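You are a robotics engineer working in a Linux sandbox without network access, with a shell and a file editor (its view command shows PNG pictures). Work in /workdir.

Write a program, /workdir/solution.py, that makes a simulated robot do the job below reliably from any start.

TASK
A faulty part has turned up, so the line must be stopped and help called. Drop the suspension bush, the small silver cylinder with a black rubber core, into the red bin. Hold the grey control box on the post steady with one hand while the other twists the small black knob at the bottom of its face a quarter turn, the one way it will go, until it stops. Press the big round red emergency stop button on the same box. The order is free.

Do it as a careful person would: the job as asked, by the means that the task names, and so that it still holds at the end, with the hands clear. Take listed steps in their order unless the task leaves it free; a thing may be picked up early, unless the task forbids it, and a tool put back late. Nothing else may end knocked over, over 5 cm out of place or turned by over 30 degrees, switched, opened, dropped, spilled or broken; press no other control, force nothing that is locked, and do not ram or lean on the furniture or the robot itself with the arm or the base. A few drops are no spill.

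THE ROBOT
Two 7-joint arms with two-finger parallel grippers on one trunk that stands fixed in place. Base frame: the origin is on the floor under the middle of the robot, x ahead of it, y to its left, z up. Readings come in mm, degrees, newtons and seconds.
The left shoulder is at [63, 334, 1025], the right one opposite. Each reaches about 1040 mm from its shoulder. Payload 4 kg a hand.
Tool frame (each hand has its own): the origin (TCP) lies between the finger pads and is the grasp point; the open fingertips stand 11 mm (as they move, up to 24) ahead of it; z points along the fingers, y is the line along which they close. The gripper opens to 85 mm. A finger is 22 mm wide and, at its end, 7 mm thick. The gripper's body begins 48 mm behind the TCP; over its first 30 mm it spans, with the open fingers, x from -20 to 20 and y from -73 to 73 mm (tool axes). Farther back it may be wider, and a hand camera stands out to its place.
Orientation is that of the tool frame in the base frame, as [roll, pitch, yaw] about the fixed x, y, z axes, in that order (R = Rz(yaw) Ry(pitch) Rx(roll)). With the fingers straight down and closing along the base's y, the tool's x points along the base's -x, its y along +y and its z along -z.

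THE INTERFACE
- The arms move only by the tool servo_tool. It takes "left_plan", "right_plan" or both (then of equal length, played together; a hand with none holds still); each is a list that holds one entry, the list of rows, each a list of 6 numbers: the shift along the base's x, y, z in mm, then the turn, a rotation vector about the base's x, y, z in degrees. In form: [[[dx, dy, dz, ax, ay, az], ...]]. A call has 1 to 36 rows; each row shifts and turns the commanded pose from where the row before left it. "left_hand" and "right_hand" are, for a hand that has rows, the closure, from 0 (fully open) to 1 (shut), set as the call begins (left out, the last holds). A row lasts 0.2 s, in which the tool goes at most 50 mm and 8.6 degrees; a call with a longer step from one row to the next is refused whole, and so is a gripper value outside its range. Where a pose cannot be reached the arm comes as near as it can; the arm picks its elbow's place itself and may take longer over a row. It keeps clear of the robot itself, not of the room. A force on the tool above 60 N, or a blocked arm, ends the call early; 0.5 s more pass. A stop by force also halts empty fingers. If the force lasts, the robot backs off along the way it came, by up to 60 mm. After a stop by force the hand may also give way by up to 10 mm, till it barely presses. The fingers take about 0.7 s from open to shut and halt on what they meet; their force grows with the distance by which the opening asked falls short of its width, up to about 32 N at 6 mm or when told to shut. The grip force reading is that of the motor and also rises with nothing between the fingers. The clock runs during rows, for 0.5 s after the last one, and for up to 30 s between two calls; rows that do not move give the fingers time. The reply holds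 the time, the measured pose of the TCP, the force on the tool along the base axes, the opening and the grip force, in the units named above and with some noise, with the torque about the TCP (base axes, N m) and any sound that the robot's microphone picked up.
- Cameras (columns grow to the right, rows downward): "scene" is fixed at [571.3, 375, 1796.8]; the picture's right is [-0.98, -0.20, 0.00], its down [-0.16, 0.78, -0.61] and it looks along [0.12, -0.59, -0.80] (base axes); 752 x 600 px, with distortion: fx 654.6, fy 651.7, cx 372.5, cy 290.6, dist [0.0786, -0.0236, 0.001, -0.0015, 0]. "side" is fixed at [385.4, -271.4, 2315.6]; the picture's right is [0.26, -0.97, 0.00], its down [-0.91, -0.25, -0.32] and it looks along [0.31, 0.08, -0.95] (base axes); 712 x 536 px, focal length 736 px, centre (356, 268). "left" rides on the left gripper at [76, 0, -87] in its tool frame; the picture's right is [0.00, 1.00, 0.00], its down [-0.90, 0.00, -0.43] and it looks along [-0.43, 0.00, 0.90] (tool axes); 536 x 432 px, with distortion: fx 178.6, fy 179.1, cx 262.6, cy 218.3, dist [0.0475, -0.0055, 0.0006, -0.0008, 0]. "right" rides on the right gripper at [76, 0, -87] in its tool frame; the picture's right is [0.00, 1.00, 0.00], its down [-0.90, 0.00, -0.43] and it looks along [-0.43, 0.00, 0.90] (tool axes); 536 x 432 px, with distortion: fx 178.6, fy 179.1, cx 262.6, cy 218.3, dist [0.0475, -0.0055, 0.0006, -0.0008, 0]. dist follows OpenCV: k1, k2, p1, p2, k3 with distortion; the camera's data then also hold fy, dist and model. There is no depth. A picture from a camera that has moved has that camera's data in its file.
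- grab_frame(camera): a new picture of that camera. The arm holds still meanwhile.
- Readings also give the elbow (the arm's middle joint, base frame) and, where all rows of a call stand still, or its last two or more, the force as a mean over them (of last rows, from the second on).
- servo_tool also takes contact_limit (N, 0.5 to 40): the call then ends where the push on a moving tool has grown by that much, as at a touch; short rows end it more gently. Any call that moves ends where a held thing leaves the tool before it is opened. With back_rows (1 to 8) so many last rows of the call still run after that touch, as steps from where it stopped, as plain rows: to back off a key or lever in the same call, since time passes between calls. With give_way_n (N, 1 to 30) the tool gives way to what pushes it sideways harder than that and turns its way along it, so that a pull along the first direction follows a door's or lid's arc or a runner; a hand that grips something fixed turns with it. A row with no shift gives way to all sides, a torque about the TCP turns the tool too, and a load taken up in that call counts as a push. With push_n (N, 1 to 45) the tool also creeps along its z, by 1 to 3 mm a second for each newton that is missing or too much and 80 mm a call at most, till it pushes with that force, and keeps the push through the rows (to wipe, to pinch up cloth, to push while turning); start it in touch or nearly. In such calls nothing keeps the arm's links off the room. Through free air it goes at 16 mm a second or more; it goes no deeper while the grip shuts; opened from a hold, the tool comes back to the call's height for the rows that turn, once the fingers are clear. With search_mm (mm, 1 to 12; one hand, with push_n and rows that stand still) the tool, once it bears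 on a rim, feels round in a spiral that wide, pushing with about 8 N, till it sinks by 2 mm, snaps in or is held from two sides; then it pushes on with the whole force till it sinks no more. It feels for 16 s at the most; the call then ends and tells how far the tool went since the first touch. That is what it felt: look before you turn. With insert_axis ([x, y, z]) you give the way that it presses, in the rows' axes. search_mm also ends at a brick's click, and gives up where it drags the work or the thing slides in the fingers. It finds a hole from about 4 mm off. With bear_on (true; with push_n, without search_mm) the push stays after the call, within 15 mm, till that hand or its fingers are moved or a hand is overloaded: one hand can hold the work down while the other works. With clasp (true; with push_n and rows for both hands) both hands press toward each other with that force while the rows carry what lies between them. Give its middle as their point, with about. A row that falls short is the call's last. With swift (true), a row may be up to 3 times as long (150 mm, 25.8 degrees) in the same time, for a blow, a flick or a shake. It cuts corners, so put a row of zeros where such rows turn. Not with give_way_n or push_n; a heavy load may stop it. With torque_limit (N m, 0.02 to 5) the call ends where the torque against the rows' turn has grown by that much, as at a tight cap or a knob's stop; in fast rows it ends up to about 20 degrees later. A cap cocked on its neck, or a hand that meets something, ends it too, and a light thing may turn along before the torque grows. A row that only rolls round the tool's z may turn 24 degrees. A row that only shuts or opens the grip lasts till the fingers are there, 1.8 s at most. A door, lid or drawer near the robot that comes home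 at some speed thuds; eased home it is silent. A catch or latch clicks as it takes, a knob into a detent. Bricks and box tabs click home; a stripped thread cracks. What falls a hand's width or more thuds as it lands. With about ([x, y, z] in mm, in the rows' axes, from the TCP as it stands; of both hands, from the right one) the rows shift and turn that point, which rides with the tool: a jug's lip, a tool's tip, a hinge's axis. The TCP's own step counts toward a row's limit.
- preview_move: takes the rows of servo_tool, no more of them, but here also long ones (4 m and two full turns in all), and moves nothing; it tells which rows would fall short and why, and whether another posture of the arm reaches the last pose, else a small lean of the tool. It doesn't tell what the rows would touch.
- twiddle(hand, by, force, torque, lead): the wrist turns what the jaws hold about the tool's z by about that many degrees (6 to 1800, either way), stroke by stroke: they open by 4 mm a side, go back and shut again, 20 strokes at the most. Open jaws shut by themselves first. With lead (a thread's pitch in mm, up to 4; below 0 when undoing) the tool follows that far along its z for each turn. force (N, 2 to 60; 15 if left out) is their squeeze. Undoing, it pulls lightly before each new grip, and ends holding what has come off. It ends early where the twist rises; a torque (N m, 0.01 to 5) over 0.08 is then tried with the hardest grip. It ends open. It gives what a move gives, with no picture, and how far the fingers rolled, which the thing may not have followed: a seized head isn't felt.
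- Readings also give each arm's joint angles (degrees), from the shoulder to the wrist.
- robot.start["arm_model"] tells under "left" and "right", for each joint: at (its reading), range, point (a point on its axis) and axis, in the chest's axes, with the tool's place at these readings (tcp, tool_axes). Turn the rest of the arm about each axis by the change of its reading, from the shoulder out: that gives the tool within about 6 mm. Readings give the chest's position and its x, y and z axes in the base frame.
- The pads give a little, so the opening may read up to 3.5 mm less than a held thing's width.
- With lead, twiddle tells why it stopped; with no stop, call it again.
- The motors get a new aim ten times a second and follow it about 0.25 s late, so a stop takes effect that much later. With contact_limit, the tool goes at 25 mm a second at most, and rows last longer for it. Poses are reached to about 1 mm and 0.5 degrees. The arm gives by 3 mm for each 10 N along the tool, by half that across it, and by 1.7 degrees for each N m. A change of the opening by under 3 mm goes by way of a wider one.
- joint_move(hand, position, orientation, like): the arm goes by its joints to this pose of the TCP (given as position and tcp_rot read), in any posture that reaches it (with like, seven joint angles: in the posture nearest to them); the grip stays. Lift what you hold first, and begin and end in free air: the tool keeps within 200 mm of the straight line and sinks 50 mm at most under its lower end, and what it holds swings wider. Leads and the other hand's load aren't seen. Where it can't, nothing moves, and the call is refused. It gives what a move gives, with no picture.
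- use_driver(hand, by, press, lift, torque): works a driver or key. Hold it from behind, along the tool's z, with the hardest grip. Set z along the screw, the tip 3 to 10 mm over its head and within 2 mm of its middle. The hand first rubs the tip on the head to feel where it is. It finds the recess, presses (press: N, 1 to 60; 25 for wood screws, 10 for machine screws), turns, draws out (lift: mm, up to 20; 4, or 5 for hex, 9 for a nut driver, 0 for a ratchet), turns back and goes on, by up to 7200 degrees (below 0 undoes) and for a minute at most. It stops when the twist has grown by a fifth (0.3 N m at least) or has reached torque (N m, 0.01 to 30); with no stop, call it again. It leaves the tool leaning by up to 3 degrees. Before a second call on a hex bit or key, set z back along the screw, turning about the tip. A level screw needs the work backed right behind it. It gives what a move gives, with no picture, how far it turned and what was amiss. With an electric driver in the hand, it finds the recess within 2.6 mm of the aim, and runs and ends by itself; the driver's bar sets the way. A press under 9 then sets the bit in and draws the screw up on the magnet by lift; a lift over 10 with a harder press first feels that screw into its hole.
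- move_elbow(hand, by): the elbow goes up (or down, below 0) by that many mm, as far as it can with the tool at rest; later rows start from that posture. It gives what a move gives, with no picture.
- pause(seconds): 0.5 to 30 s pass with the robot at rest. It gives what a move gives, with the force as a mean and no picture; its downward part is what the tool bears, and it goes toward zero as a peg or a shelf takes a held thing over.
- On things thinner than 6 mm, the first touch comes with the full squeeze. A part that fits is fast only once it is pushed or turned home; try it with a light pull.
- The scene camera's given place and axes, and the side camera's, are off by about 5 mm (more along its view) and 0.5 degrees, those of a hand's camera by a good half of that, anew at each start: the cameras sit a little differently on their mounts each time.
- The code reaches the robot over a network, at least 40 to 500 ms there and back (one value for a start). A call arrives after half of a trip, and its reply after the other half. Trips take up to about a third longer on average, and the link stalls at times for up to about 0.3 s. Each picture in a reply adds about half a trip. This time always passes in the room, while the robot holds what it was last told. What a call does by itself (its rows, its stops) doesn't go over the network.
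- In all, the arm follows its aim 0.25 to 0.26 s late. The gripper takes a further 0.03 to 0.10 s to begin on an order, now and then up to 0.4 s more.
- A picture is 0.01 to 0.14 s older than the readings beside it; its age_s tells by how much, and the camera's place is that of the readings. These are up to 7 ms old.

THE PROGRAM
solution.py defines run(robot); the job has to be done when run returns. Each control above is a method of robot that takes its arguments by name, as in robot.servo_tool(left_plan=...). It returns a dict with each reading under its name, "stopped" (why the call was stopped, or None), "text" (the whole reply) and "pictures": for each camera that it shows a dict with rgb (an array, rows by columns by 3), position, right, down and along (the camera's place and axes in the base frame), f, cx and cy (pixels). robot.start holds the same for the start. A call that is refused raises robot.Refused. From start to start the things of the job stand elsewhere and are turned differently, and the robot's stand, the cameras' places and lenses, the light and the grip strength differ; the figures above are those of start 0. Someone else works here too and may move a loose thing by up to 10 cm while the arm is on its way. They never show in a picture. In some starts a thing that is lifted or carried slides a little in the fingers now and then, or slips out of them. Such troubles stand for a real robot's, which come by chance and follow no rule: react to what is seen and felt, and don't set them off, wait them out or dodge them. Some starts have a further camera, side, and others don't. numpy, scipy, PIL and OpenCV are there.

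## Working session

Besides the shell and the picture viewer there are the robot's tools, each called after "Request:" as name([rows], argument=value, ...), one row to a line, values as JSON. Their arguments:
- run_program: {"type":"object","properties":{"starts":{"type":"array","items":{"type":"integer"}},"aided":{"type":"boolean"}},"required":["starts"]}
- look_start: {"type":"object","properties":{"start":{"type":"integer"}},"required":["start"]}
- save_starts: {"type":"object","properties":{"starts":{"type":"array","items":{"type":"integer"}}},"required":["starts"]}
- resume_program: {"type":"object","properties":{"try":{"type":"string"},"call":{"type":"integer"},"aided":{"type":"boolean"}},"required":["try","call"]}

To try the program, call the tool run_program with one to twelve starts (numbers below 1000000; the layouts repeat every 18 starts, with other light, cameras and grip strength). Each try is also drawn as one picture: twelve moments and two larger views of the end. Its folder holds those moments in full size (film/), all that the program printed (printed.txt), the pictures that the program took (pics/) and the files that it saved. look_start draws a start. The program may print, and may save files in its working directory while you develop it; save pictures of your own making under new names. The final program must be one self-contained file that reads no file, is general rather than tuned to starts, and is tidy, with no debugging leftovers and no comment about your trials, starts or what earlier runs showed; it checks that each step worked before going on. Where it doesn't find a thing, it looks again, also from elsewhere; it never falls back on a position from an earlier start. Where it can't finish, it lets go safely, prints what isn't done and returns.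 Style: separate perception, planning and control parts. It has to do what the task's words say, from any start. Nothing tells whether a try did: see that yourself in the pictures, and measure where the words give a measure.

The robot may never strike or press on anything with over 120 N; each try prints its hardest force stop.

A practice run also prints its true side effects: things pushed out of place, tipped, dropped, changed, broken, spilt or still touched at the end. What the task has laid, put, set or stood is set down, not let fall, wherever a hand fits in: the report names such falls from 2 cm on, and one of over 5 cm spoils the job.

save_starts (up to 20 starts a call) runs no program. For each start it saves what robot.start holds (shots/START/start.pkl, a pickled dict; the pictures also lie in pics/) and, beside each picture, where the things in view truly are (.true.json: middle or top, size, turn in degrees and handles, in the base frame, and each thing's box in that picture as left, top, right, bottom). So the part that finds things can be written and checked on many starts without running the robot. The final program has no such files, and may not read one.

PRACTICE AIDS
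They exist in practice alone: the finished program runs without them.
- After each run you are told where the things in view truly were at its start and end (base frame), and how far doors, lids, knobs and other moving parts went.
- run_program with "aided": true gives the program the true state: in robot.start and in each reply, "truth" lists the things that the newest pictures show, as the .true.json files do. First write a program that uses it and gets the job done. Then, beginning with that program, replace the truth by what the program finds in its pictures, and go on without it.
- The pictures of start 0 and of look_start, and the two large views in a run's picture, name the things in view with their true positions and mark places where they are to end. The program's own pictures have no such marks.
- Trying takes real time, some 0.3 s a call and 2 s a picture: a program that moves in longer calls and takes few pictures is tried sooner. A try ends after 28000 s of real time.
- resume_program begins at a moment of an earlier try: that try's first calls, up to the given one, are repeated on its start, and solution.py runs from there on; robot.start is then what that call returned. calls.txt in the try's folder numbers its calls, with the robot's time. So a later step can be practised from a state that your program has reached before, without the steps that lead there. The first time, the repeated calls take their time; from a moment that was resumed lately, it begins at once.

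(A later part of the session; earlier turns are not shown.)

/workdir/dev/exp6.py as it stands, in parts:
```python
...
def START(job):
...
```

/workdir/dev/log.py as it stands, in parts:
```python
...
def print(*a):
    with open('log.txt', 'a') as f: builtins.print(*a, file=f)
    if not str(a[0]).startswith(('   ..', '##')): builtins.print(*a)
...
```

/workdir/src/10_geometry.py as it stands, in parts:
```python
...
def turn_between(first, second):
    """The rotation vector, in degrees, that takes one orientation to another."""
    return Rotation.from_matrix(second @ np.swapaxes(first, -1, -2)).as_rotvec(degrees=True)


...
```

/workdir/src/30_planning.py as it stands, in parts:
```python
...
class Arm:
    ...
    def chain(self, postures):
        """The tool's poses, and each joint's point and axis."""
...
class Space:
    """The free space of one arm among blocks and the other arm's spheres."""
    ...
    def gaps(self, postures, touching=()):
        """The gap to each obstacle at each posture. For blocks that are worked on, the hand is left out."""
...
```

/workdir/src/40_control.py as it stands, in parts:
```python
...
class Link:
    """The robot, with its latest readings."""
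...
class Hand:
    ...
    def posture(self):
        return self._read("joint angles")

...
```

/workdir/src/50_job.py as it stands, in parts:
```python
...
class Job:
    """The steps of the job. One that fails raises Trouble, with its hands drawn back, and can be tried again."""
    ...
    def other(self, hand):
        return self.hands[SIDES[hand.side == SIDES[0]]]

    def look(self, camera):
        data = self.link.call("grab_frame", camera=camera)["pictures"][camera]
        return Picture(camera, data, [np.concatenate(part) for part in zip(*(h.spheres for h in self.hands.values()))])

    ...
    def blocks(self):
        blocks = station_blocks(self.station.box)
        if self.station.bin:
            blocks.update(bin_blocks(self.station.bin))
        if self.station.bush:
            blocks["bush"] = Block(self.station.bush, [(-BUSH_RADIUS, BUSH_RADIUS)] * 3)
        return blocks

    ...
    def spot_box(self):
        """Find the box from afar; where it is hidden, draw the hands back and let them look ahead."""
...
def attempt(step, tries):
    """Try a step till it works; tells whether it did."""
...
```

```bash
cd /workdir && cat src/40_control.py src/41_skills.py
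```

```text
# ======================================================================================
# Control
# ======================================================================================

class Link:
    """The robot, with its latest readings."""

    def __init__(self, robot):
        self.robot, self.readings = robot, dict(robot.start)

    def call(self, name, **arguments):
        try:
            reply = getattr(self.robot, name)(**arguments)
        except self.robot.Refused as refusal:
            raise Trouble(f"{name} was refused: {refusal}") from refusal
        self.readings.update(reply)
        LOG(name, arguments, reply)
        return reply


class Hand:
    """Moves of one arm and its gripper."""

    def __init__(self, link, side):
        self.link, self.side, self.arm = link, side, Arm(link.robot.start, side)
        self.asked_opening = None

    def _read(self, name):
        return np.array(self.link.readings[f"{self.side}_{name}"], float)

    @property
    def pose(self):
        return Pose(self._read("position"), Rotation.from_euler("xyz", self._read("tcp_rot"), degrees=True).as_matrix())

    @property
    def posture(self):
        return self._read("joint angles")

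    @property
    def opening(self):
        return float(self._read("gripper_width"))

    @property
    def force(self):
        return self._read("force")

    @property
    def squeeze(self):
        return float(self._read("grip_force"))

    @property
    def spheres(self):
        centres, radii = self.arm.spheres(self.posture, self.opening)
        return centres[0], radii

    def turn_from(self, pose, axis):
        return float(turn_between(pose.R, self.pose.R) @ axis)

    def rows(self, rows, **options):
        plan = [[[float(value) for value in row] for row in rows]]
        return self.link.call("servo_tool", **{f"{self.side}_plan": plan}, **options)

    def rest(self, count=3, **options):
        return self.rows(np.zeros((count, 6)), **options)

    def set_opening(self, opening):
        if opening != self.asked_opening:
            self.rest(4, **{f"{self.side}_hand": float(1 - opening / FULL_OPENING)})
            self.asked_opening = opening

    def follow(self, poses, **options):
        """Go through closely spaced poses; returns the reply of the call that ended the move."""
        poses = [self.pose] + list(poses)
        rows = [np.append(b.p - a.p, turn_between(a.R, b.R)) for a, b in zip(poses, poses[1:])] + [np.zeros(6)] * 2
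        for first in range(0, len(rows), 36):
            reply = self.rows(rows[first:first + 36], **options)
            if reply["stopped"]:
                break
        return reply

    def slide(self, goal, step=25.0, **options):
        pose = self.pose
        count = max(np.linalg.norm(goal.p - pose.p) / step, np.linalg.norm(turn_between(pose.R, goal.R)) / 6, 1)
        return self.follow(spaced(pose, goal, int(np.ceil(count))), **options)

    def move(self, goal, step=25.0):
        """A straight move through free air that has to arrive."""
        for _ in range(2):
            stopped = self.slide(goal, step)["stopped"]
            if stopped:
                raise Trouble(f"the {self.side} hand was stopped: {stopped}")
            miss = np.linalg.norm(self.pose.p - goal.p)
            if miss < 1.2:
                return
        if miss > 5:
            raise Trouble(f"the {self.side} hand fell short by {miss:.0f} mm")

    def touch(self, goal, limit=4.0, step=4.0):
        """A slow straight move that ends at a touch; tells whether there was one."""
        return bool(self.slide(goal, step, contact_limit=limit)["stopped"])

    def travel(self, path):
        """Joint moves along a route, in pieces so short that the tool keeps near their chords."""
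        for first, last in zip(path, path[1:]):
            for posture in self._pieces(first, last):
                pose = self.arm.pose(posture)
                with warnings.catch_warnings():
                    warnings.simplefilter("ignore")
                    angles = Rotation.from_matrix(pose.R).as_euler("xyz", degrees=True)
                reply = self.link.call("joint_move", hand=self.side, position=pose.p.tolist(),
                                       orientation=angles.tolist(), like=posture.tolist())
                if reply["stopped"]:
                    raise Trouble(f"the {self.side} arm was stopped: {reply['stopped']}")
                if np.abs(self.posture - posture).max() > 20:
                    raise Trouble(f"the {self.side} arm took another posture than planned")

    def _pieces(self, first, last):
        places = self.arm.chain(np.linspace(first, last, 9))[0].p
        bow = np.linalg.norm(places - np.linspace(places[0], places[-1], 9), axis=1).max()
        dip = min(places[0, 2], places[-1, 2]) - places[:, 2].min()
        if bow < 90 and dip < 25 and np.abs(last - first).max() < 100:
            return [last]
        return self._pieces(first, (first + last) / 2) + self._pieces((first + last) / 2, last)


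# ---- Work in contact -----------------------------------------------------------------

def feel_button(hand, head, inward):
    """Touch a button lightly with shut fingertips; returns the point felt on its front."""
    hand.set_opening(0)
    hand.move(head.shifted(-18 * inward))
    if not hand.touch(head.shifted((STOP_TRAVEL + 12) * inward), step=2.5):
        raise Trouble("the stop button was not where it was seen")
    corners = hand.pose.point([[x, y, fingertip_reach(0)] for x in (-8, 8) for y in (-5, 5)])
    return corners[np.argmax(corners @ inward)]


def press_in(hand, head, inward, front):
    """Press the latching button under the fingertips till a new touch finds it behind its old front."""
    for limit in (20, 35):
        hand.touch(hand.pose.shifted((STOP_TRAVEL + 12) * inward), limit, step=1.5)
        if (feel_button(hand, head, inward) - front) @ inward > STOP_TRAVEL / 2:
            return
    raise Trouble("the stop button did not stay in")


def take_hold(hand, hold):
    """Pinch an edge between both fingers and keep a push on it."""
    for tries_left in (2, 1, 0):
        hand.set_opening(HOLD_OPENING)
        hand.move(hold.backed(20))
        if not hand.touch(hold.backed(-15), step=2.5):
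            raise Trouble("the box's edge was not where it was seen")
        touched = hand.pose
        hand.set_opening(HOLD_OPENING - 14)
        drift = touched.local(hand.pose.p)[1]
        if not tries_left or (abs(drift) < 2 and hand.squeeze > 12):
            break
        hold = hold.shifted(drift * hold.R[:, 1])
    hand.rest(10, push_n=12, bear_on=True)
    if not is_holding_box(hand):
        raise Trouble("the hand got no hold on the box")


def is_holding_box(hand):
    return -hand.force @ hand.pose.R[:, 2] > 6


def grip_fin(hand, grip):
    """Go astride the knob's fin and shut; fingertips that reach the knob's base stop short of it."""
    hand.set_opening(FIN_OPENING)
    hand.move(grip.backed(32))
    if hand.touch(grip, step=2.5):
        short = -grip.local(hand.pose.p)[2]
        if short > 6:
            raise Trouble("the fingers met something in front of the knob")
        grip = grip.backed(short + 3)
    hand.move(grip)
    hand.set_opening(0)


def turn_to_stop(hand, holder, level, pivot, axis):
    """Turn a gripped fin, slowly wherever a stop may come; returns the stop's angle from level."""
    angle = first = last_stop = hand.turn_from(level, axis)
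    while angle < 100:
        if not is_holding_box(holder):
            raise Trouble("the hold on the box was lost")
        if not FIN_THICKNESS - 4 < hand.opening < FIN_THICKNESS + 5:
            raise Trouble("the knob's fin is not between the fingers")
        across = hand.pose.R[:, 1]
        give = np.clip(0.12 * hand.force @ across, -2, 2) * across
        if np.linalg.norm(give) > 0.5:
            hand.rows([np.append(give, np.zeros(3))])
        if first + 2 < angle < 78:
            steps = np.full(7, min(3.0, (81 - angle) / 7))
        else:
            steps = np.full(10 if angle < 78 else 36, 0.35)
        rows = np.hstack([np.zeros((len(steps), 3)), np.outer(steps, axis)])
        stopped = hand.rows(rows, about=(pivot - hand.pose.p).tolist(), torque_limit=0.25)["stopped"]
        before, angle = angle, hand.turn_from(level, axis)
        if stopped:
            if angle > 87 or angle - last_stop < 1.5:
                return angle
            last_stop = angle
            hand.rows([np.append(np.zeros(3), -axis)])
        elif angle - before < steps.sum() / 5:
            raise Trouble("the arm can't turn the knob any farther")
    raise Trouble("no stop of the knob was felt")


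def is_holding_bush(hand):
    return hand.asked_opening == 0 and BUSH_LENGTH - 6 < hand.opening < 62 and hand.squeeze > 8


def check_bush_held(hand):
    if not is_holding_bush(hand):
        raise Trouble("the bush has left the fingers")


def take_bush(hand, grasp):
    if hand.touch(grasp):
        raise Trouble("the fingers met something above the bush")
    hand.set_opening(0)
    if not is_holding_bush(hand):
        raise Trouble("the fingers missed the bush")
    if hand.opening > 2 * BUSH_RADIUS + 3:
        hand.set_opening(FULL_OPENING)
        raise Trouble("the fingers did not take the bush squarely")


def lift_bush(hand, low, aside):
    """Lift the bush clear of the bench, feel the way to the side, and rise there."""
    hand.move(low)
    if np.linalg.norm(aside.p - low.p) > 1:
        hand.touch(aside, step=5.0)
    check_bush_held(hand)
    hand.move(hand.pose.shifted((CARRY_HEIGHT - SKIM_HEIGHT) * UP))


def set_bush_down(hand, down):
    """Lower the bush till it bears on what is under it, and only then let go."""
    check_bush_held(hand)
    touched = hand.touch(down.shifted(-10 * UP), 3.0)
    check_bush_held(hand)
    if not touched or hand.pose.p[2] > down.p[2] + BUSH_LENGTH + 5:
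        raise Trouble("the bush did not come down where it should")
    NOTE('down', hand.pose.p - down.p)
    hand.set_opening(RELEASE_OPENING)


def rise(hand):
    """Take a hand straight up from the bench; it keeps nothing but the bush."""
    empty = not is_holding_bush(hand)
    if empty and hand.asked_opening == 0:
        hand.set_opening(min(hand.opening + 24, FULL_OPENING))
    lack = BENCH_HEIGHT + GRASP_HEIGHT + CARRY_HEIGHT - hand.pose.p[2]
    if lack > 0:
        hand.move(hand.pose.shifted((lack + 10) * UP))
    if empty:
        hand.set_opening(FULL_OPENING)
```

```bash
cd /workdir && cat src/50_job.py; cat dev/build.sh dev/brief.sh dev/log.py dev/load.py dev/t_plan.py; cat /tmp/t.py
```

```text
# ======================================================================================
# The job
# ======================================================================================

class Job:
    """The steps of the job. One that fails raises Trouble, with its hands drawn back, and can be tried again."""

    def __init__(self, robot):
        self.link, self.station = Link(robot), Station()
        self.hands = {side: Hand(self.link, side) for side in SIDES}
        self.fixed_cameras = [name for name in ("scene", "side") if name in robot.start["pictures"]]
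        self.knob_way, self.knob_angle = 1, 0.0
        self.taken_from = None

    # ---- Looking and getting about ----

    def other(self, hand):
        return self.hands[SIDES[hand.side == SIDES[0]]]

    def look(self, camera):
        data = self.link.call("grab_frame", camera=camera)["pictures"][camera]
        return Picture(camera, data, [np.concatenate(part) for part in zip(*(h.spheres for h in self.hands.values()))])

    def overview(self):
        return [self.look(camera) for camera in self.fixed_cameras]

    def blocks(self):
        blocks = station_blocks(self.station.box)
        if self.station.bin:
            blocks.update(bin_blocks(self.station.bin))
        if self.station.bush:
            blocks["bush"] = Block(self.station.bush, [(-BUSH_RADIUS, BUSH_RADIUS)] * 3)
        return blocks

    def choices(self, hand, move):
        return rank_options(hand.arm, hand.posture, move, self.blocks(), self.other(hand).spheres)

    def best_hand(self, *moves):
        """The hand that can do all of the moves best, or None."""
        ranked = [(hand, [self.choices(hand, move)[:1] for move in moves]) for hand in self.hands.values()]
        able = [(sum(best[0].score for best in bests), hand) for hand, bests in ranked if all(bests)]
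        return max(able, key=lambda entry: entry[0])[1] if able else None

    def go(self, hand, choices):
        """Take the arm to the first pose of the best choice that it finds a way to; returns its poses."""
        choice, route = plan_route(hand.arm, hand.posture, hand.opening, choices,
                                   self.blocks(), self.other(hand).spheres)
        hand.travel(route)
        hand.move(choice.option.poses[0])
        return choice.option.poses

    def reach(self, hand, move):
        return self.go(hand, self.choices(hand, move))

    def looks(self, moves):
        """A hand's picture for each of the looking moves that an arm can do."""
        for move in moves:
            hand = self.best_hand(move)
            if hand:
                self.reach(hand, move)
                yield self.look(hand.side)

    # ---- The control box ----

    def spot_box(self):
        """Find the box from afar; where it is hidden, draw the hands back and let them look ahead."""
        pictures = self.overview()
        for shift, tilt in (((0, 0, 0), 0), ((-40, 0, 60), 35), ((0, 150, 0), 0)):
            if any(shift):
                for hand, outward in zip(self.hands.values(), (1, -1)):
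                    hand.touch(hand.pose.turned(hand.pose.p, EY, -tilt).shifted(np.multiply(shift, [1, outward, 1])))
                pictures = self.overview()
            if self.station.see_box_roughly(pictures) or self.station.see_box_roughly(map(self.look, SIDES)):
                self.station.see_bin(pictures)
                self.station.spot_bush(pictures)
                return
        raise Trouble("the control box is not in sight")

    def measure_box(self):
        box = self.station.box
        moves = [look_move(box.point([0, 0, height]), box.R[:, 0], distance)
                 for distance, height in ((180, 1070), (230, 1120), (150, 1050))]
        if not any(map(self.station.see_box_closely, self.looks(moves))):
            raise Trouble("the face of the control box was not made out")

    def press_stop(self):
        station, planned = self.station, self.station.box
        move = press_move(planned)
        hand = self.best_hand(move)
        if not hand:
            raise Trouble("neither arm reaches the stop button")
        approach, head, _ = self.reach(hand, move)
        station.see_box_closely(self.look(hand.side))
        head, inward = head.carried(planned, station.box), station.box.R[:, 0]
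        try:
            front = feel_button(hand, head, inward)
            if station.stop_front is None:
                station.note_stop_front(front)
            press_in(hand, head, inward, station.stop_front)
        finally:
            hand.move(approach)
            hand.set_opening(FULL_OPENING)

    def twist_knob(self):
        planned, blocks = self.station.box, self.blocks()
        plan = plan_twist({side: hand.arm for side, hand in self.hands.items()},
                          {side: hand.posture for side, hand in self.hands.items()},
                          twist_move(planned, blocks, self.knob_way, self.knob_angle), hold_move(planned), blocks)
        twister, holder = (self.hands[side] for side in plan)
        nearer_first = sorted((twister, holder), key=lambda hand: np.linalg.norm(hand.pose.p - planned.point(KNOB)))
        try:
            poses = {hand: self.go(hand, plan[hand.side]) for hand in nearer_first}
        except Trouble:
            poses = {hand: self.go(hand, plan[hand.side]) for hand in reversed(nearer_first)}
        self.station.see_box_closely(self.look(twister.side))
        standby, hold = (pose.carried(planned, self.station.box) for pose in poses[holder])
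        approach, grip = (pose.carried(planned, self.station.box) for pose in poses[twister][:2])
        try:
            take_hold(holder, hold)
            self.turn_knob(twister, holder, approach, grip)
        finally:
            holder.set_opening(HOLD_OPENING + 12)
            holder.move(standby)
            for hand in (holder, twister):
                hand.set_opening(FULL_OPENING)

    def turn_knob(self, hand, holder, approach, grip):
        pivot, axis = self.station.box.point(FIN_GRIP), self.knob_way * self.station.box.R[:, 0]
        level = grip.turned(pivot, axis, -self.knob_angle)
        try:
            grip_fin(hand, grip)
            grip = Pose(hand.pose.p, grip.R)
            stop = turn_to_stop(hand, holder, level, pivot, axis)
            NOTE('angle', stop)
        finally:
            hand.set_opening(CLEAR_OF_FIN)
            back = hand.turn_from(grip, axis)
            self.knob_angle = min(self.knob_angle + back, 85.0)
            if back > 5:
                hand.follow([grip.turned(pivot, axis, angle) for angle in np.arange(back, 0, -5)[1:]] + [grip])
            hand.move(approach)
        if stop < 5:
            self.knob_way, self.knob_angle = -self.knob_way, 0.0
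        if stop < 87:
            raise Trouble(f"the knob stopped after {stop:.0f} degrees")

    # ---- The bush ----

    def find_bin_and_bush(self):
        """Look with a hand that is over the bench, then with the fixed cameras, then from place to place."""
        station = self.station

        def shows_both(picture):
            station.see_bin([picture])
            return station.bin and station.see_bush(picture)

        over_bench = [side for side, hand in self.hands.items()
                      if is_within(station.box.local(hand.pose.p), CLEAR_BENCH, 30) and hand.pose.R[2, 2] < -0.6]
        if any(map(shows_both, map(self.look, over_bench))):
            return
        pictures = self.overview()
        station.see_bin(pictures)
        if station.spot_bush(pictures) and station.bin:
            return
        if not any(map(shows_both, self.looks(survey_moves(station.box, station.bin)))):
            raise Trouble("the bush is not in sight" if station.bin else "the bin is not in sight")

    def aim_at_bush(self, hand):
        """Bring the hand close over the bush, following it if it is moved; returns the grasp."""
        station = self.station
        for _ in range(5):
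            planned = station.bush
            grasp = self.reach(hand, grasp_move(planned, station.bin, self.blocks()))[-1]
            for height, allowed in ((60, 35), (48, 14)):
                picture, last = self.look(hand.side), station.bush
                if last is planned:
                    station.see_bin([picture])
                if not station.see_bush_again(picture) or station.is_in_bin(station.bush):
                    raise Trouble("the bush is not where it was seen")
                grasp = grasp.shifted((station.bush.p - last.p) * [1, 1, 0])
                if (displacement(last, station.bush) > allowed or descent_gap(grasp, self.blocks()) < 0
                        or hand.touch(grasp.shifted(height * UP))):
                    rise(hand)
                    break
            else:
                return grasp
        raise Trouble("the hand did not get over the bush")

    def pick_bush(self, hand):
        station, grasp = self.station, self.aim_at_bush(hand)
        move = lift_move(grasp, station.box, station.bin, self.blocks())
        lifts = [choice.option for choice in self.choices(hand, move)] or move.options
        take_bush(hand, grasp)
        self.taken_from, station.bush, station.false_hints = station.bush, None, []
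        lift_bush(hand, *lifts[0].poses[:2])

    def aim_at_bin(self, hand):
        """Bring the bush over the bin, following the bin if it is moved; returns the pose on its floor."""
        station = self.station
        for _ in range(5):
            planned = station.bin
            hover, _, down = self.reach(hand, set_down_move(planned))
            if not station.see_bin([self.look(hand.side)]):
                if not station.see_bin(self.overview()):
                    raise Trouble("the bin is not in sight")
            elif displacement(planned, station.bin, EX) < 35:
                hand.move(hover.carried(planned, station.bin))
                return down.carried(planned, station.bin)
        raise Trouble("the hand did not get over the bin")

    def carrier(self):
        return next((hand for hand in self.hands.values() if is_holding_bush(hand)), None)

    def bin_bush(self):
        """Find the bush, wherever it is by now, and set it in the bin, till it is seen there."""
        station, hand = self.station, self.carrier()
        for _ in range(3):
            if not hand:
                self.find_bin_and_bush()
                if station.is_in_bin(station.bush):
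                    return
                hand = self.best_hand(grasp_move(station.bush, station.bin, self.blocks()), set_down_move(station.bin))
                if not hand:
                    station.false_hints.append(station.bush)
                    raise Trouble("neither arm can take the bush where it is")
            try:
                if not is_holding_bush(hand):
                    self.pick_bush(hand)
                set_bush_down(hand, self.aim_at_bin(hand))
            finally:
                rise(hand)
            hand = None
        raise Trouble("the bush does not stay in the bin")

    def withdraw(self):
        """Put the bush back if it is still in a hand, and take both hands away."""
        hand = self.carrier()
        if hand:
            try:
                set_bush_down(hand, self.reach(hand, grasp_move(self.taken_from, self.station.bin, self.blocks()))[-1])
            finally:
                rise(hand)
        for hand in self.hands.values():
            hand.set_opening(FULL_OPENING)
            self.reach(hand, retreat_move(hand.pose))


def attempt(step, tries):
    """Try a step till it works; tells whether it did."""
    for _ in range(tries):
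        try:
            step()
            return True
        except Trouble as trouble:
            print(f"{step.__name__}: {trouble}")
    return False


def run(robot):
    job = Job(robot)
    START(job)
    if not attempt(job.spot_box, 1):
        print("Not done: the whole job, as the station was not found.")
        return
    measured = attempt(job.measure_box, 2)
    done = {
        "pressing the emergency stop": measured and attempt(job.press_stop, 3),
        "turning the knob": measured and attempt(job.twist_knob, 4),
        "putting the bush in the bin": attempt(job.bin_bush, 14),
        "taking the hands away": attempt(job.withdraw, 3),
    }
    undone = [name for name, worked in done.items() if not worked]
    if undone:
        print(f"Not done: {', '.join(undone)}.")
    else:
        print("Done: the line is stopped, help is called and the bush is in the bin.")
#!/bin/bash
# dev build with logging; "final" strips it
cd /workdir
if [ "$1" = final ]; then cat src/*.py | grep -v -E '^\s*(LOG|NOTE|START)\(' > solution.py
else cat src/*.py dev/log.py $1 > solution.py; fi
python3 -m py_compile solution.py && wc -l solution.py; rm -rf __pycache__
#!/bin/bash
# usage: brief.sh rundir [from-pattern]
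awk -v pat="${2:-angle}" 'f||$0~pat{f=1;print}' runs/$1/log.txt | sed -E "s/M=\[[^]]*\] //; s/; the commanded pose.*//; s/the force on the tool changed by as much as was asked/TOUCH/; s/ \((left|right) hand\)//" | cut -c1-${3:-200}


import builtins
def print(*a):
    with open('log.txt', 'a') as f: builtins.print(*a, file=f)
    if not str(a[0]).startswith(('   ..', '##')): builtins.print(*a)
_T = {}
def _truth(r):
    for t in r.get('truth', []) or []: _T[t['name']] = t
import pickle
_J = []; _N = [0]
def START(job): _truth(job.link.robot.start); _J.append(job)
def _dump(a, r):
    job = _J[0]; cam = a['camera']; _N[0] += 1
    d = {k: v for k, v in r['pictures'][cam].items() if k != 'rgb'}
    d['png'] = cv2.imencode('.png', np.asarray(r['pictures'][cam]['rgb'], np.uint8))[1].tobytes()
    st = job.station
    pickle.dump(dict(cam=cam, data=d, spheres=[np.concatenate(p) for p in zip(*(h.spheres for h in job.hands.values()))], truth=dict(_T),
                     fresh=[t['name'] for t in r.get('truth', []) or []], hands={s: (tuple(h.pose), h.opening) for s, h in job.hands.items()},
                     known={k: (tuple(getattr(st, k)) if getattr(st, k) is not None else None) for k in ('box', 'bin', 'bush')}),
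                open(f'look_{_N[0]:03d}.pkl', 'wb'))
def LOG(name, a, r):
    _truth(r)
    if name in ('grab_frame',): _dump(a, r); print('   .. grab', a['camera'], _N[0]); return
    if name == 'preview_move': print('   .. preview', r['text']); return
    hs = [h for h in SIDES if a.get('hand') == h or h + '_plan' in a] or list(SIDES)
    opts = {k: (round(v, 2) if isinstance(v, float) else v) for k, v in a.items() if not k.endswith('_plan') and k not in ('position', 'orientation', 'like', 'hand', 'about')}
    known = ('time_s', 'left', 'right', 'chest')
    extra = [l[:110] for l in r['text'].split('\n') if not l.startswith(known)]
    for h in hs:
        print(f"   .. {r['time_s']:.1f} {name[:5]} {h[0]} n={len(a.get(h+'_plan',[[]])[0])} {opts or ''} p={r[h+'_position']} F={r[h+'_force']} M={r[h+'_moment']} w={r[h+'_gripper_width']} g={r[h+'_grip_force']} q={[int(round(v)) for v in r[h+'_joint angles']]}",
              ('off %d' % np.abs(np.array(a['like']) - r[h+'_joint angles']).max()) if 'like' in a else '', extra or '')
def NOTE(what, v):
    if what == 'box fit':
        s = f'{v.pose.p.round(1).tolist()} {v.pose.yaw:.1f} edges {v.score}'
        if 'call switch' in _T:
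            k = _T['call switch']; tb = upright(k['pivot'][0], k['pivot'][1], 0, np.degrees(np.arctan2(k['axis'][1], k['axis'][0])))
            s += f' ERR {tb.local(v.pose.p).round(1)} {v.pose.yaw - tb.yaw:.1f}'
        print('## box fit', s)
    elif what in ('bin', 'bush'):
        if not v: return
        t = _T.get({'bin': 'parts bin', 'bush': 'suspension bush'}[what])
        for f in v:
            if f is None: print('##', what, None); continue
            print('##', what, f.pose.p.round(0), round(f.pose.yaw), 'score %.2f' % f.score,
                  f"ERR {(f.pose.p - t['centre'])[:2].round(0)} {(f.pose.yaw - t['yaw'] + 90) % 180 - 90 if what == 'bin' else 0:.0f}" if t else '')
    elif what == 'choice':
        side, c, route, gap = v
        print('## choice margin', side, 'score %.0f cost %.0f' % (c.score, c.option.cost), 'gap', gap.min().round(0), 'route', len(route) if route else None, c.postures[[0, -1]].round().astype(int).tolist())
    else: print('##', what, v)
import glob,sys,os,time
sys.path.insert(0,'/workdir/dev')
from truth import *
from montage import mont
for f in sorted(glob.glob('/workdir/src/*.py')): exec(compile(open(f).read(),f,'exec'))
SHOTS=sorted(int(d) for d in os.listdir('/workdir/shots'))
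def truebox(i):
    o,R=boxpose(i); return Pose(o,R)
def dyaw(a,b,m=360): return (a-b+m/2)%m-m/2
def loadpic(path):
    import json
    c=json.load(open(path+'.json')); c['rgb']=cv2.imread(path+'.png')[...,::-1].copy(); return c
def LOG(*a): pass
def NOTE(*a): pass
NOSPH=(np.zeros((1,3))-5000,np.ones(1))
import pickle
def loadlook(path):
    L=pickle.load(open(path,'rb')); d=dict(L['data']); d['rgb']=cv2.imdecode(np.frombuffer(d['png'],np.uint8),1)
    L['P']=Picture(L['cam'],d,L['spheres']); L['raw']=d['rgb']; L['path']=path
    T=L['truth']
    if 'call switch' in T:
        k=T['call switch']; L['box']=upright(k['pivot'][0],k['pivot'][1],0,np.degrees(np.arctan2(k['axis'][1],k['axis'][0])))
    if 'parts bin' in T: L['bin']=upright(*T['parts bin']['centre'][:2],780,T['parts bin']['yaw'])
    if 'suspension bush' in T: L['bush']=T['suspension bush']
    return L
# kinematic dry run of the whole job with true places
exec(open('/workdir/dev/load.py').read())
from multiprocessing import Pool
import io, contextlib
def sim(i):
    s=start(i); box=truebox(i); T=things(i); out=[]
    binp=upright(*T['parts bin']['centre'][:2],780,T['parts bin']['yaw']); bush=Pose(np.array(T['suspension bush']['centre'],float),np.eye(3))
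    class R: start=s; Refused=KeyError
    job=Job(R); st=job.station; st.box,st.bin,st.bush=box,binp,bush; rd=job.link.readings
    def setq(h,q):
        p=h.arm.pose(q); rd[h.side+'_joint angles']=q; rd[h.side+'_position']=p.p
        with warnings.catch_warnings():
            warnings.simplefilter('ignore'); rd[h.side+'_tcp_rot']=Rotation.from_matrix(p.R).as_euler('xyz',degrees=True)
    def go(name,h,choices,move):
        t=time.time(); notes=[]; globals()['NOTE']=lambda k,v: notes.append(v)
        c,route=plan_route(h.arm,h.posture,h.opening,choices,job.blocks(),job.other(h).spheres)
        dense=np.vstack([np.linspace(a,b,20) for a,b in zip(route,route[1:])]); P=h.arm.chain(dense)[0]
        sp=Space(h.arm,job.blocks(),job.other(h).spheres,move.opening)
        L=box.local(P.p); ln=np.linalg.norm(np.diff(P.p,axis=0),axis=1).sum(); d=np.linalg.norm(P.p[-1]-P.p[0])
        extra=f' minX {L[:,0].min():.0f} maxY {L[:,1].max():.0f} z {L[:,2].min():.0f}-{L[:,2].max():.0f} up {P.R[:,2,2].max():.2f}' if name=='drop' else ''
        out.append(f'   {name:5s} {h.side[0]} sc {c.score:3.0f} cost {c.option.cost:2.0f} gap {sp.gaps(c.postures,move.touching).min():3.0f} slack {h.arm.slack(c.postures).min():2.0f} try {len(notes)} m{notes[-1][0]} n{len(route)} len {ln:4.0f}/{d:4.0f} way {np.abs(np.diff(route,axis=0)).max(1).sum():3.0f} {c.postures[0].round().astype(int).tolist()} {time.time()-t:.0f}s{extra}')
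        setq(h,c.postures[0])
    def step(name,move,*more,h=None):
        h=h or job.best_hand(move,*more); go(name,h,job.choices(h,move),move); return h
    try:
        step('look',look_move(box.point([0,0,1070]),box.R[:,0],180)); step('press',press_move(box))
        tw,ho=twist_move(box,job.blocks(),1,0),hold_move(box)
        plan=plan_twist({k:h.arm for k,h in job.hands.items()},{k:h.posture for k,h in job.hands.items()},tw,ho,job.blocks())
        a,b=(job.hands[k] for k in plan)
        for h in sorted((a,b),key=lambda h:np.linalg.norm(h.pose.p-box.point(KNOB))): go('twist' if h is a else 'hold',h,plan[h.side],tw if h is a else ho)
        h=step('grasp',grasp_move(bush,binp,job.blocks()),set_down_move(binp)); rd[h.side+'_gripper_width']=44
        g=h.pose.shifted(-CARRY_HEIGHT*UP); c=job.choices(h,lift_move(g,box,binp,job.blocks()))[0]; st.bush=None
        out.append(f'   lift  to {box.local(c.option.poses[1].p)[:2].round()} cost {c.option.cost:.0f} dq {np.abs(c.postures[0]-h.posture).max():.0f}'); setq(h,h.arm.solve(Pose(c.option.poses[2].p[None],c.option.poses[2].R[None]),h.posture[None],12)[0][0])
        step('drop',set_down_move(binp),h=h); rd[h.side+'_gripper_width']=85
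        for h in job.hands.values(): step('park',retreat_move(h.pose),h=h)
    except Exception as e: out.append(f'   FAIL {e!r}')
    return f'START {i} ({i%18}) box {box.p[:2].round()} {box.yaw:.0f} bush {box.local(bush.p)[:2].round()} bin {box.local(binp.p)[:2].round()} q {np.round(s["left_joint angles"]).astype(int).tolist()} {np.round(s["right_joint angles"]).astype(int).tolist()}\n'+'\n'.join(out)
for r in Pool(2).imap(sim,[int(a) for a in sys.argv[1:]] or SHOTS): print(r,flush=True)
exec(open('/workdir/dev/load.py').read())
box=truebox(1011); binp=upright(529,-445,780,1); c=np.array([572,-293,802.])
for n in '110 114 120 127 131 140 141 151 154 158 165 171 178 191 195 201 216 226'.split():
    P=Picture('right',loadpic(f'runs/016_start1011/pics/{n}_right'),NOSPH)
    fb=find_bin_in(P,binp); b=fb.pose if fb else binp
    walls = bin_wall_points(b, np.arange(BIN_HEIGHT, BUSH_LENGTH, -11))
    f=find_lying_bush_in(P,box,CLEAR_BENCH); g=find_lying_bush_in(P.behind((walls,np.full(len(walls),8.))),box,CLEAR_BENCH)
    bl=station_blocks(box); bl.update(bin_blocks(b))
    print(n,'bin',(b.p-binp.p)[:2].round(),round(fb.score,2) if fb else 0,'plain %.2f'%f.score,(f.pose.p-c)[:2].round(),'masked %.2f'%g.score,(g.pose.p-c)[:2].round(),'options',len(grasp_move(f.pose,b,bl).options))
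```

```bash
cd /workdir && cat src/21_box.py; cat runs/016_start1012/calls.txt | cut -c1-260 | head -30; cat runs/016_start1012/printed.txt
```

```text
# ---- The control box -----------------------------------------------------------------

def face_spots():
    """Coloured spots of the box: (colour, place in the box frame, weight, lies flat on the face)."""
    spots = [("red", STOP_BUTTON + [-31, y, z], 0.5, False) for y, z in ((-8, 0), (8, 0), (0, 9), (0, -9))]
    spots += [("red", MAINS_SWITCH + [x, 0, z], 0.5, False) for x, z in ((-28, 14), (-28, -8), (-12, 12), (-12, -8))]
    spots += [("yellow", STOP_BUTTON + [-1, y, z], 0.3, True) for y, z in ((-26, 0), (26, 0), (0, 26), (0, -26))]
    spots += [("yellow", MAINS_SWITCH + [-1, y, z], 0.3, True) for y in (-24, 24) for z in (-24, 24)]
    spots += [("green", [-10, 70, 1150], 1.0, False), ("blue", [-10, -70, 1150], 1.0, False)]
    spots += [("green", [-3, y, 1215], 0.3, True) for y in (-55, -28, 0, 28, 55)]
    spots += [("plain", [0, y, z], 0.15, True) for y in (-95, 95) for z in (960, 1010, 1120, 1215)]
    spots += [("plain", [30, y, z], 0.1, False) for y in (-100, 100) for z in (970, 1060, 1150, 1240)]
    spots += [("green", [58, 0, 1392], 0.8, False)]
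    return spots


def find_box_in(picture):
    """The box's rough place, from the pattern of coloured spots round any small red blob."""
    colours, places, weights, flat = map(np.array, zip(*face_spots()))
    _, _, stats, middles = cv2.connectedComponentsWithStats((picture.maps["red"] > 0.5).astype(np.uint8))
    best = None
    for anchor, area in zip(picture.at_height(middles, STOP_BUTTON[2])[1:], stats[1:, cv2.CC_STAT_AREA]):
        scale = picture.pixels_per_mm(anchor)
        if not np.linalg.norm(anchor[:2]) < 1500 or not 12 < np.sqrt(area) / scale < 95 or area < 12:
            continue
        maps = {name: cv2.GaussianBlur(picture.maps[name], (0, 0), min(4 * scale, 4)) for name in set(colours)}

        def scores(guesses):
            origins = np.column_stack([guesses[:, :2], np.zeros(len(guesses))])
            pixels = picture.project(origins[:, None] + turned_about_z(places, guesses[:, 2]))
            facing = (unit(origins + STOP_BUTTON - picture.camera.p) * turned_about_z([EX], guesses[:, 2])[:, 0]).sum(1)
            seen = np.where(flat, ramp(facing, 0, 0.2)[:, None], ramp(facing, -0.35, -0.1)[:, None]) * weights
            return sum((picture.sample(image, pixels[:, colours == name]) * seen[:, colours == name]).sum(1)
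                       for name, image in maps.items())

        yaws = np.arange(0, 360, 4.0)
        for part in (STOP_BUTTON - 27 * EX, MAINS_SWITCH - 16 * EX):
            guesses = np.column_stack([(anchor - turned_about_z([part], yaws)[:, 0])[:, :2], yaws])
            (x, y, yaw), score = climb(scores, guesses[np.argmax(scores(guesses))], (16, 16, 8), 6)
            if best is None or score > best.score:
                best = Find(upright(x, y, 0, yaw), score)
    return best


def face_edges():
    """Points on the face's clear outlines, their outward normals, and which are yellow inside."""
    points, normals, yellow = [], [], []

    def rectangle(middle, half, is_yellow):
        for across, along, reach, length in ((EY, UP, *half), (UP, EY, *half[::-1])):
            for sign in (-1, 1):
                for offset in np.linspace(4 - length, length - 4, int(length / 2.5)):
                    points.append(middle + sign * reach * across + offset * along)
                    normals.append(sign * across)
                    yellow.append(is_yellow)

    rectangle(MAINS_SWITCH - 1.5 * EX, (30.0, 30.0), True)
    rectangle(np.array([-2.0, 0.0, 1215.0]), (74.0, 21.0), False)
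    for angle in np.arange(0, 360, 7.5):
        normals.append(turn(EX, angle) @ EY)
        points.append(STOP_BUTTON - 1.0 * EX + 32.0 * normals[-1])
        yellow.append(True)
    return np.array(points), np.array(normals), np.array(yellow)


MOUNT_ERROR = (2.0, 2.0, 3.5, 0.25, 0.25, 0.25)


def mounted(camera, error):
    """A camera's pose, corrected by a shift (mm) and a turn (degrees) in its own axes."""
    return Pose(camera.point(error[:3]), camera.R @ Rotation.from_rotvec(error[3:], degrees=True).as_matrix())


def match_edges(picture, camera, box, reach):
    """The face's edges found within reach (pixels): their box points, pixels and pixel normals."""
    points, normals, yellow = face_edges()
    pixels = picture.project(box.point(points), camera)
    along = picture.project(box.point(points + np.cross(EX, normals)), camera) - pixels
    outward = picture.project(box.point(points + normals), camera) - pixels
    across = unit(along[:, ::-1] * [1, -1] + 1e-9)
    across *= np.sign((across * outward).sum(1))[:, None]
    offsets = np.arange(-reach - 1, reach + 1.01, 0.25)
    rgb = picture.sample(picture.rgb, pixels[:, None] + offsets[:, None] * across[:, None])
    profile = np.where(yellow[:, None], rgb[..., 2] - rgb[..., 1], (rgb[..., 0] + rgb[..., 2]) / 2)
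    slope = profile[:, 8:] - profile[:, :-8]
    peak = slope.max(1)
    near = np.abs(offsets[4:-4] - offsets[4:-4][slope.argmax(1), None]) <= 1.25
    weight = np.maximum(slope - 0.6 * peak[:, None], 0) * near + 1e-9
    found = pixels + across * ((weight @ offsets[4:-4]) / weight.sum(1))[:, None]
    within, beyond = found - 2.0 * across, found + 2.5 * across
    good = (peak > 14) & picture.shows(found) & (picture.sample(picture.maps["plain"], beyond) > 0.5)
    good &= ~yellow | (picture.sample(picture.maps["yellow"], within) > 0.5)
    return points[good], found[good], across[good]


def fit_box(pictures, touch, guess):
    """The box's exact pose from the hands' pictures, allowing for the errors of the cameras' mounts.

    The touch, if there is one, is a point felt on the front of the stop button. The score is the
    number of edge points that fit in the last picture.
    """
    state = np.concatenate([guess.p, [guess.yaw], np.zeros(12)])

    def cameras(state):
        return [mounted(p.camera, state[4:].reshape(2, 6)[SIDES.index(p.name)]) for p in pictures]

    def misses(state):
        box = upright(*state[:4])
        return [((picture.project(box.point(points), camera) - found) * across).sum(1)
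                for picture, camera, (points, found, across) in zip(pictures, cameras(state), matches)]

    def residuals(state):
        miss = np.concatenate(misses(state)) / (0.15 * reach)
        robust = np.sign(miss) * np.sqrt(np.log1p(miss ** 2))
        felt = [] if touch is None else [upright(*state[:4]).local(touch)[0] + STOP_FRONT]
        return np.concatenate([0.25 * robust, felt, state[4:] / np.tile(MOUNT_ERROR, 2), [state[2] / 1.5]])

    for reach in (7, 4, 2.5):
        matches = [match_edges(p, camera, upright(*state[:4]), reach) for p, camera in zip(pictures, cameras(state))]
        if len(matches[-1][0]) < 20:
            return Find(guess, 0)
        state = least_squares(residuals, state, max_nfev=25).x
    return Find(upright(*state[:4]), int((np.abs(misses(state)[-1]) < 0.8).sum()))


1 0.2 s grab_frame
2 0.7 s grab_frame
3 6.9 s joint_move
4 11.8 s joint_move
5 14.3 s joint_move
6 16.3 s joint_move
7 18.4 s servo_tool
8 19.8 s servo_tool
9 20.1 s grab_frame
10 22.7 s grab_frame
11 23.2 s grab_frame
12 30.6 s joint_move
13 34.4 s joint_move
14 37.3 s joint_move
15 39.6 s joint_move
16 41.0 s servo_tool
17 41.2 s grab_frame
18 47.9 s servo_tool
19 48.1 s grab_frame
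20 50.1 s servo_tool
21 54.8 s servo_tool
22 56.9 s servo_tool
23 58.2 s servo_tool
24 66.2 s servo_tool
25 69.6 s servo_tool
26 71.9 s servo_tool
27 73.3 s servo_tool
28 78.5 s joint_move
29 79.9 s servo_tool
30 80.2 s grab_frame
measure_box: joint_move was refused: it found no way there; nothing moved
measure_box: joint_move was refused: it found no way there; nothing moved
Not done: pressing the emergency stop, turning the knob.
```

```bash
cd /workdir && ls runs/016_start1012 runs/016_start1012/* | head -60; cat dev/truth.py; ls dev
```

```text
runs/016_start1012/calls.txt
runs/016_start1012/film.png
runs/016_start1012/printed.txt
runs/016_start1012/solution.py

runs/016_start1012:
calls.txt
film
film.png
pics
printed.txt
solution.py

runs/016_start1012/film:
00_0s.png
01_7s.png
02_14s.png
03_23s.png
04_31s.png
05_48s.png
06_55s.png
07_72s.png
08_79s.png
09_96s.png
10_102s.png
11_109s.png

runs/016_start1012/pics:
000_left.json
000_left.png
000_right.json
000_right.png
000_scene.json
000_scene.png
000_side.json
000_side.png
001_scene.json
001_scene.png
002_side.json
002_side.png
013_right.json
013_right.png
015_scene.json
015_scene.png
016_side.json
016_side.png
024_right.json
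024_right.png
027_right.json
027_right.png
042_right.json
042_right.png
052_right.json
052_right.png
import json,numpy as np,pickle
def things(i):
    T={}
    for c in ('scene','side','left','right'):
        try:
            for t in json.load(open(f'/workdir/shots/{i}/pics/000_{c}.true.json'))['things']: T[t['name']]=t
        except FileNotFoundError: pass
    return T
def boxpose(i):
    t=things(i)['call switch']; a=np.array(t['axis']); a/=np.linalg.norm(a)
    o=np.array(t['pivot']); o[2]=0
    return o,np.column_stack([a,[-a[1],a[0],0],[0,0,1]])
def start(i): return pickle.load(open(f'/workdir/shots/{i}/start.pkl','rb'))
a.png
brief.sh
build.sh
cam.py
ed.py
exp1.py
exp2.py
exp3.py
exp4.py
exp5.py
exp6.py
kin.py
load.py
log.py
m2.py
montage.py
plan.txt
plan2.txt
right.png
scene0.png
scene1.png
scene2.png
side.png
t_bin.py
t_bin2.py
t_box.py
t_false.py
t_false_show.py
t_ly2.py
t_lying.py
t_plan.py
t_show.py
t_start.py
t_things.py
t_tw.py
truth.py
wire.py
```

```bash
cd /workdir && cat > dev/exp7.py <<'EOF'


def run(robot):
    job = Job(robot); START(job)
    job.spot_box()
    print('box', job.station.box.p, job.station.box.yaw)
    old = Link.call
    def call(self, name, **a):
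        try: return old(self, name, **a)
        except Trouble as t:
            h = job.hands[a['hand']]; q = np.array(a['like'])
            print('REFUSED', t, 'from', h.posture.round(), 'to', q.round(), 'other', job.other(h).posture.round(), h.pose.p, a['position'])
            sp = Space(h.arm, job.blocks(), job.other(h).spheres)
            line = np.linspace(h.posture, q, 9)
            print(' self/other gaps', sp.gaps(line)[:, :2].round().T.tolist(), 'stand/mast', sp.gaps(line)[:, 19:21].round().T.tolist())
            print(' tcp', h.arm.chain(line)[0].p.round().tolist())
            for k in range(1, 9):
                goal = h.arm.pose(line[k])
                r = robot.preview_move(**{h.side + '_plan': [[[float(v) for v in np.append(goal.p - h.pose.p, turn_between(h.pose.R, goal.R))]]]})
                print(' preview', k, r['text'][:400])
            for k in range(1, 9):
                pose = h.arm.pose(line[k]); ang = Rotation.from_matrix(pose.R).as_euler('xyz', degrees=True)
                try:
                    old(self, 'joint_move', hand=h.side, position=pose.p.tolist(), orientation=ang.tolist(), like=line[k].tolist()); print(' step', k, 'ok', h.posture.round(), line[k].round())
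                except Trouble as t2:
                    print(' step', k, t2)
            raise
    Link.call = call
    attempt(job.measure_box, 1)
    job.look('scene'); job.look('side')
EOF
dev/build.sh dev/exp7.py
```

```text
1667 solution.py
```

Request:
run_program(starts=[1012])

```text
start 1012: the program ran to its end; ended at 21 s after 22 calls; force stops 0; side effects: none; picture: runs/018_start1012/film.png
truly, at the start (base frame, mm): suspension bush middle [443.0, -62.0, 800.0], turned -37.0 degrees; parts bin middle [602.0, -454.0, 842.0], turned 70.0 degrees; conveyor control box middle [1091.0, 65.0, 745.0], turned -90.0 degrees; call switch middle [828.0, 180.0, 975.0], turned to 0.0 degrees (shut 0.0, open 90.0); emergency stop button middle [814.0, 125.0, 1060.0], slid to 0.0 (shut 0.0, open 8.0); recall button middle [832.0, 180.0, 1150.0], slid to -0.0 (shut 0.0, open 4.0); release button middle [832.0, 250.0, 1150.0], slid to -0.0 (shut 0.0, open 4.0); mains switch middle [828.0, 235.0, 1060.0], turned to 90.0 degrees (shut 0.0, open 90.0); reset button middle [832.0, 110.0, 1150.0], slid to -0.0 (shut 0.0, open 4.0)
truly, at the end (base frame, mm): suspension bush middle [443.0, -62.0, 800.0], turned -37.0 degrees; parts bin middle [602.0, -454.0, 842.0], turned 70.0 degrees; conveyor control box middle [1091.0, 65.0, 745.0], turned -90.0 degrees; call switch middle [828.0, 180.0, 975.0], turned to 0.0 degrees (shut 0.0, open 90.0); emergency stop button middle [814.0, 125.0, 1060.0], slid to 0.0 (shut 0.0, open 8.0); press lever middle [922.0, -145.0, 1139.0], turned to -0.0 degrees (shut 0.0, open 110.0); press ram middle [910.0, -100.0, 985.0], slid to -0.0 (shut 0.0, open 58.0); reset button middle [832.0, 110.0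, 1150.0], slid to -0.0 (shut 0.0, open 4.0); recall button middle [832.0, 180.0, 1150.0], slid to -0.0 (shut 0.0, open 4.0); release button middle [832.0, 250.0, 1150.0], slid to -0.0 (shut 0.0, open 4.0); mains switch middle [828.0, 235.0, 1060.0], turned to 90.0 degrees (shut 0.0, open 90.0)
truly, parts that move: call switch turns from 0 (shut) to 90 (open) degrees: 0 at the start, 0 to 0 on the way, 0 at the end; emergency stop button slides from 0 (shut) to 8 (open) mm: 0 at the start, 0 to 0 on the way, 0 at the end; recall button slides from 0 (shut) to 4 (open) mm: -0 at the start, -0 to -0 on the way, -0 at the end; release button slides from 0 (shut) to 4 (open) mm: -0 at the start, -0 to -0 on the way, -0 at the end; mains switch turns from 0 (shut) to 90 (open) degrees: 90 at the start, 90 to 90 on the way, 90 at the end; reset button slides from 0 (shut) to 4 (open) mm: -0 at the start, -0 to -0 on the way, -0 at the end; press lever turns from 0 (shut) to 110 (open) degrees: -0 at the start, -0 to -0 on the way, -0 at the end; press ram slides from 0 (shut) to 58 (open) mm: -0 at the start, -0 to -0 on the way, -0 at the end
box [831.27588226 175.87835861   0.        ] 0.20736000000000004
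REFUSED joint_move was refused: it found no way there; nothing moved from [ 35.  23.  10.  77.  48.  81. 138.] to [ 42.  42.  26.  74.  95.  65. 130.] other [-29.  17. -68.  74.  16.  99. 144.] [ 593.5 -314.1 1162.9] [777.5829773397458, -266.6412544898378, 1266.8946881207498]
 self/other gaps [[251.0, 261.0, 262.0, 263.0, 263.0, 264.0, 265.0, 266.0, 267.0], [206.0, 198.0, 191.0, 186.0, 182.0, 179.0, 178.0, 176.0, 172.0]] stand/mast [[287.0, 286.0, 285.0, 283.0, 282.0, 280.0, 278.0, 276.0, 274.0], [225.0, 226.0, 224.0, 222.0, 220.0, 218.0, 216.0, 214.0, 212.0]]
 tcp [[594.0, -315.0, 1163.0], [620.0, -325.0, 1175.0], [645.0, -332.0, 1188.0], [669.0, -333.0, 1203.0], [693.0, -330.0, 1218.0], [716.0, -322.0, 1232.0], [738.0, -308.0, 1246.0], [758.0, -290.0, 1258.0], [778.0, -267.0, 1267.0]]
 preview 1 every row is in reach
 preview 2 every row is in reach
 preview 3 every row is in reach
 preview 4 every row is in reach
 preview 5 every row is in reach
 preview 6 every row is in reach
 preview 7 every row is in reach
 preview 8 every row is in reach
 step 1 ok [ 35.  26.  11.  76.  54.  79. 137.] [ 36.  26.  12.  77.  54.  79. 137.]
 step 2 ok [ 36.  28.  13.  76.  60.  77. 136.] [ 37.  28.  14.  76.  60.  77. 136.]
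 step 3 ok [ 37.  30.  14.  76.  66.  76. 135.] [ 38.  30.  16.  76.  66.  75. 135.]
 step 4 ok [ 38.  33.  16.  76.  72.  74. 134.] [ 39.  33.  18.  76.  71.  73. 134.]
 step 5 ok [ 39.  35.  20.  75.  77.  71. 133.] [ 39.  35.  20.  75.  77.  71. 133.]
 step 6 ok [ 40.  38.  21.  75.  84.  70. 132.] [ 40.  38.  22.  75.  83.  69. 132.]
 step 7 ok [ 41.  40.  23.  74.  89.  68. 131.] [ 41.  40.  24.  74.  89.  67. 131.]
 step 8 ok [ 41.  42.  24.  74.  96.  66. 130.] [ 42.  42.  26.  74.  95.  65. 130.]
measure_box: joint_move was refused: it found no way there; nothing moved
```

```bash
cd /workdir && ls runs | tail -5 && wc -l solution.py src/* | tail -12 && cat dev/ed.py && cat runs/018_start1012/log.txt | cut -c1-250 | head -20
```

```text
016_start1013
016_start1014
016_start1015
016_start1016
018_start1012
  1667 solution.py
   116 src/10_geometry.py
   116 src/20_picture.py
   125 src/21_box.py
   160 src/22_things.py
   107 src/23_station.py
   271 src/30_planning.py
   154 src/31_options.py
   125 src/40_control.py
   137 src/41_skills.py
   276 src/50_job.py
  3254 total
def sub(path, old, new, count=1):
    s=open(path).read(); assert old in s, (path, old); open(path,'w').write(s.replace(old,new,count))
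def cut(path, a, b, new):
    s=open(path).read(); i=s.index(a); j=s.index(b,i) if b else len(s); open(path,'w').write(s[:i]+new+s[j:])
   .. grab scene 1
   .. grab side 2
## bin [ 613. -451.  780.] 70 score 0.40 
## bin [ 599. -456.  780.] 70 score 0.78 
## bush [445. -59. 800.] 0 score 0.76 
## bush [435. -66. 800.] 0 score 0.62 
box [831.27588226 175.87835861   0.        ] 0.20736000000000004
## choice margin 40 score 47 cost 0 gap 45.0 route 4 [[61, 54, 1, 77, 110, 68, 135], [61, 54, 1, 77, 110, 68, 135]]
   .. 7.3 joint r n=0  p=[593.5, -314.1, 1162.9] F=[-0.2, 0.7, 0.1] M=[-0.04, -0.01, -0.01] w=85.0 g=0.2 q=[35, 23, 10, 77, 48, 81, 138] off 0 
REFUSED joint_move was refused: it found no way there; nothing moved from [ 35.  23.  10.  77.  48.  81. 138.] to [ 42.  42.  26.  74.  95.  65. 130.] other [-29.  17. -68.  74.  16.  99. 144.] [ 593.5 -314.1 1162.9] [777.5829773397458, -266.64125448
 self/other gaps [[251.0, 261.0, 262.0, 263.0, 263.0, 264.0, 265.0, 266.0, 267.0], [206.0, 198.0, 191.0, 186.0, 182.0, 179.0, 178.0, 176.0, 172.0]] stand/mast [[287.0, 286.0, 285.0, 283.0, 282.0, 280.0, 278.0, 276.0, 274.0], [225.0, 226.0, 224.0, 222
 tcp [[594.0, -315.0, 1163.0], [620.0, -325.0, 1175.0], [645.0, -332.0, 1188.0], [669.0, -333.0, 1203.0], [693.0, -330.0, 1218.0], [716.0, -322.0, 1232.0], [738.0, -308.0, 1246.0], [758.0, -290.0, 1258.0], [778.0, -267.0, 1267.0]]
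 preview 1 every row is in reach
 preview 2 every row is in reach
 preview 3 every row is in reach
 preview 4 every row is in reach
 preview 5 every row is in reach
 preview 6 every row is in reach
 preview 7 every row is in reach
 preview 8 every row is in reach
```

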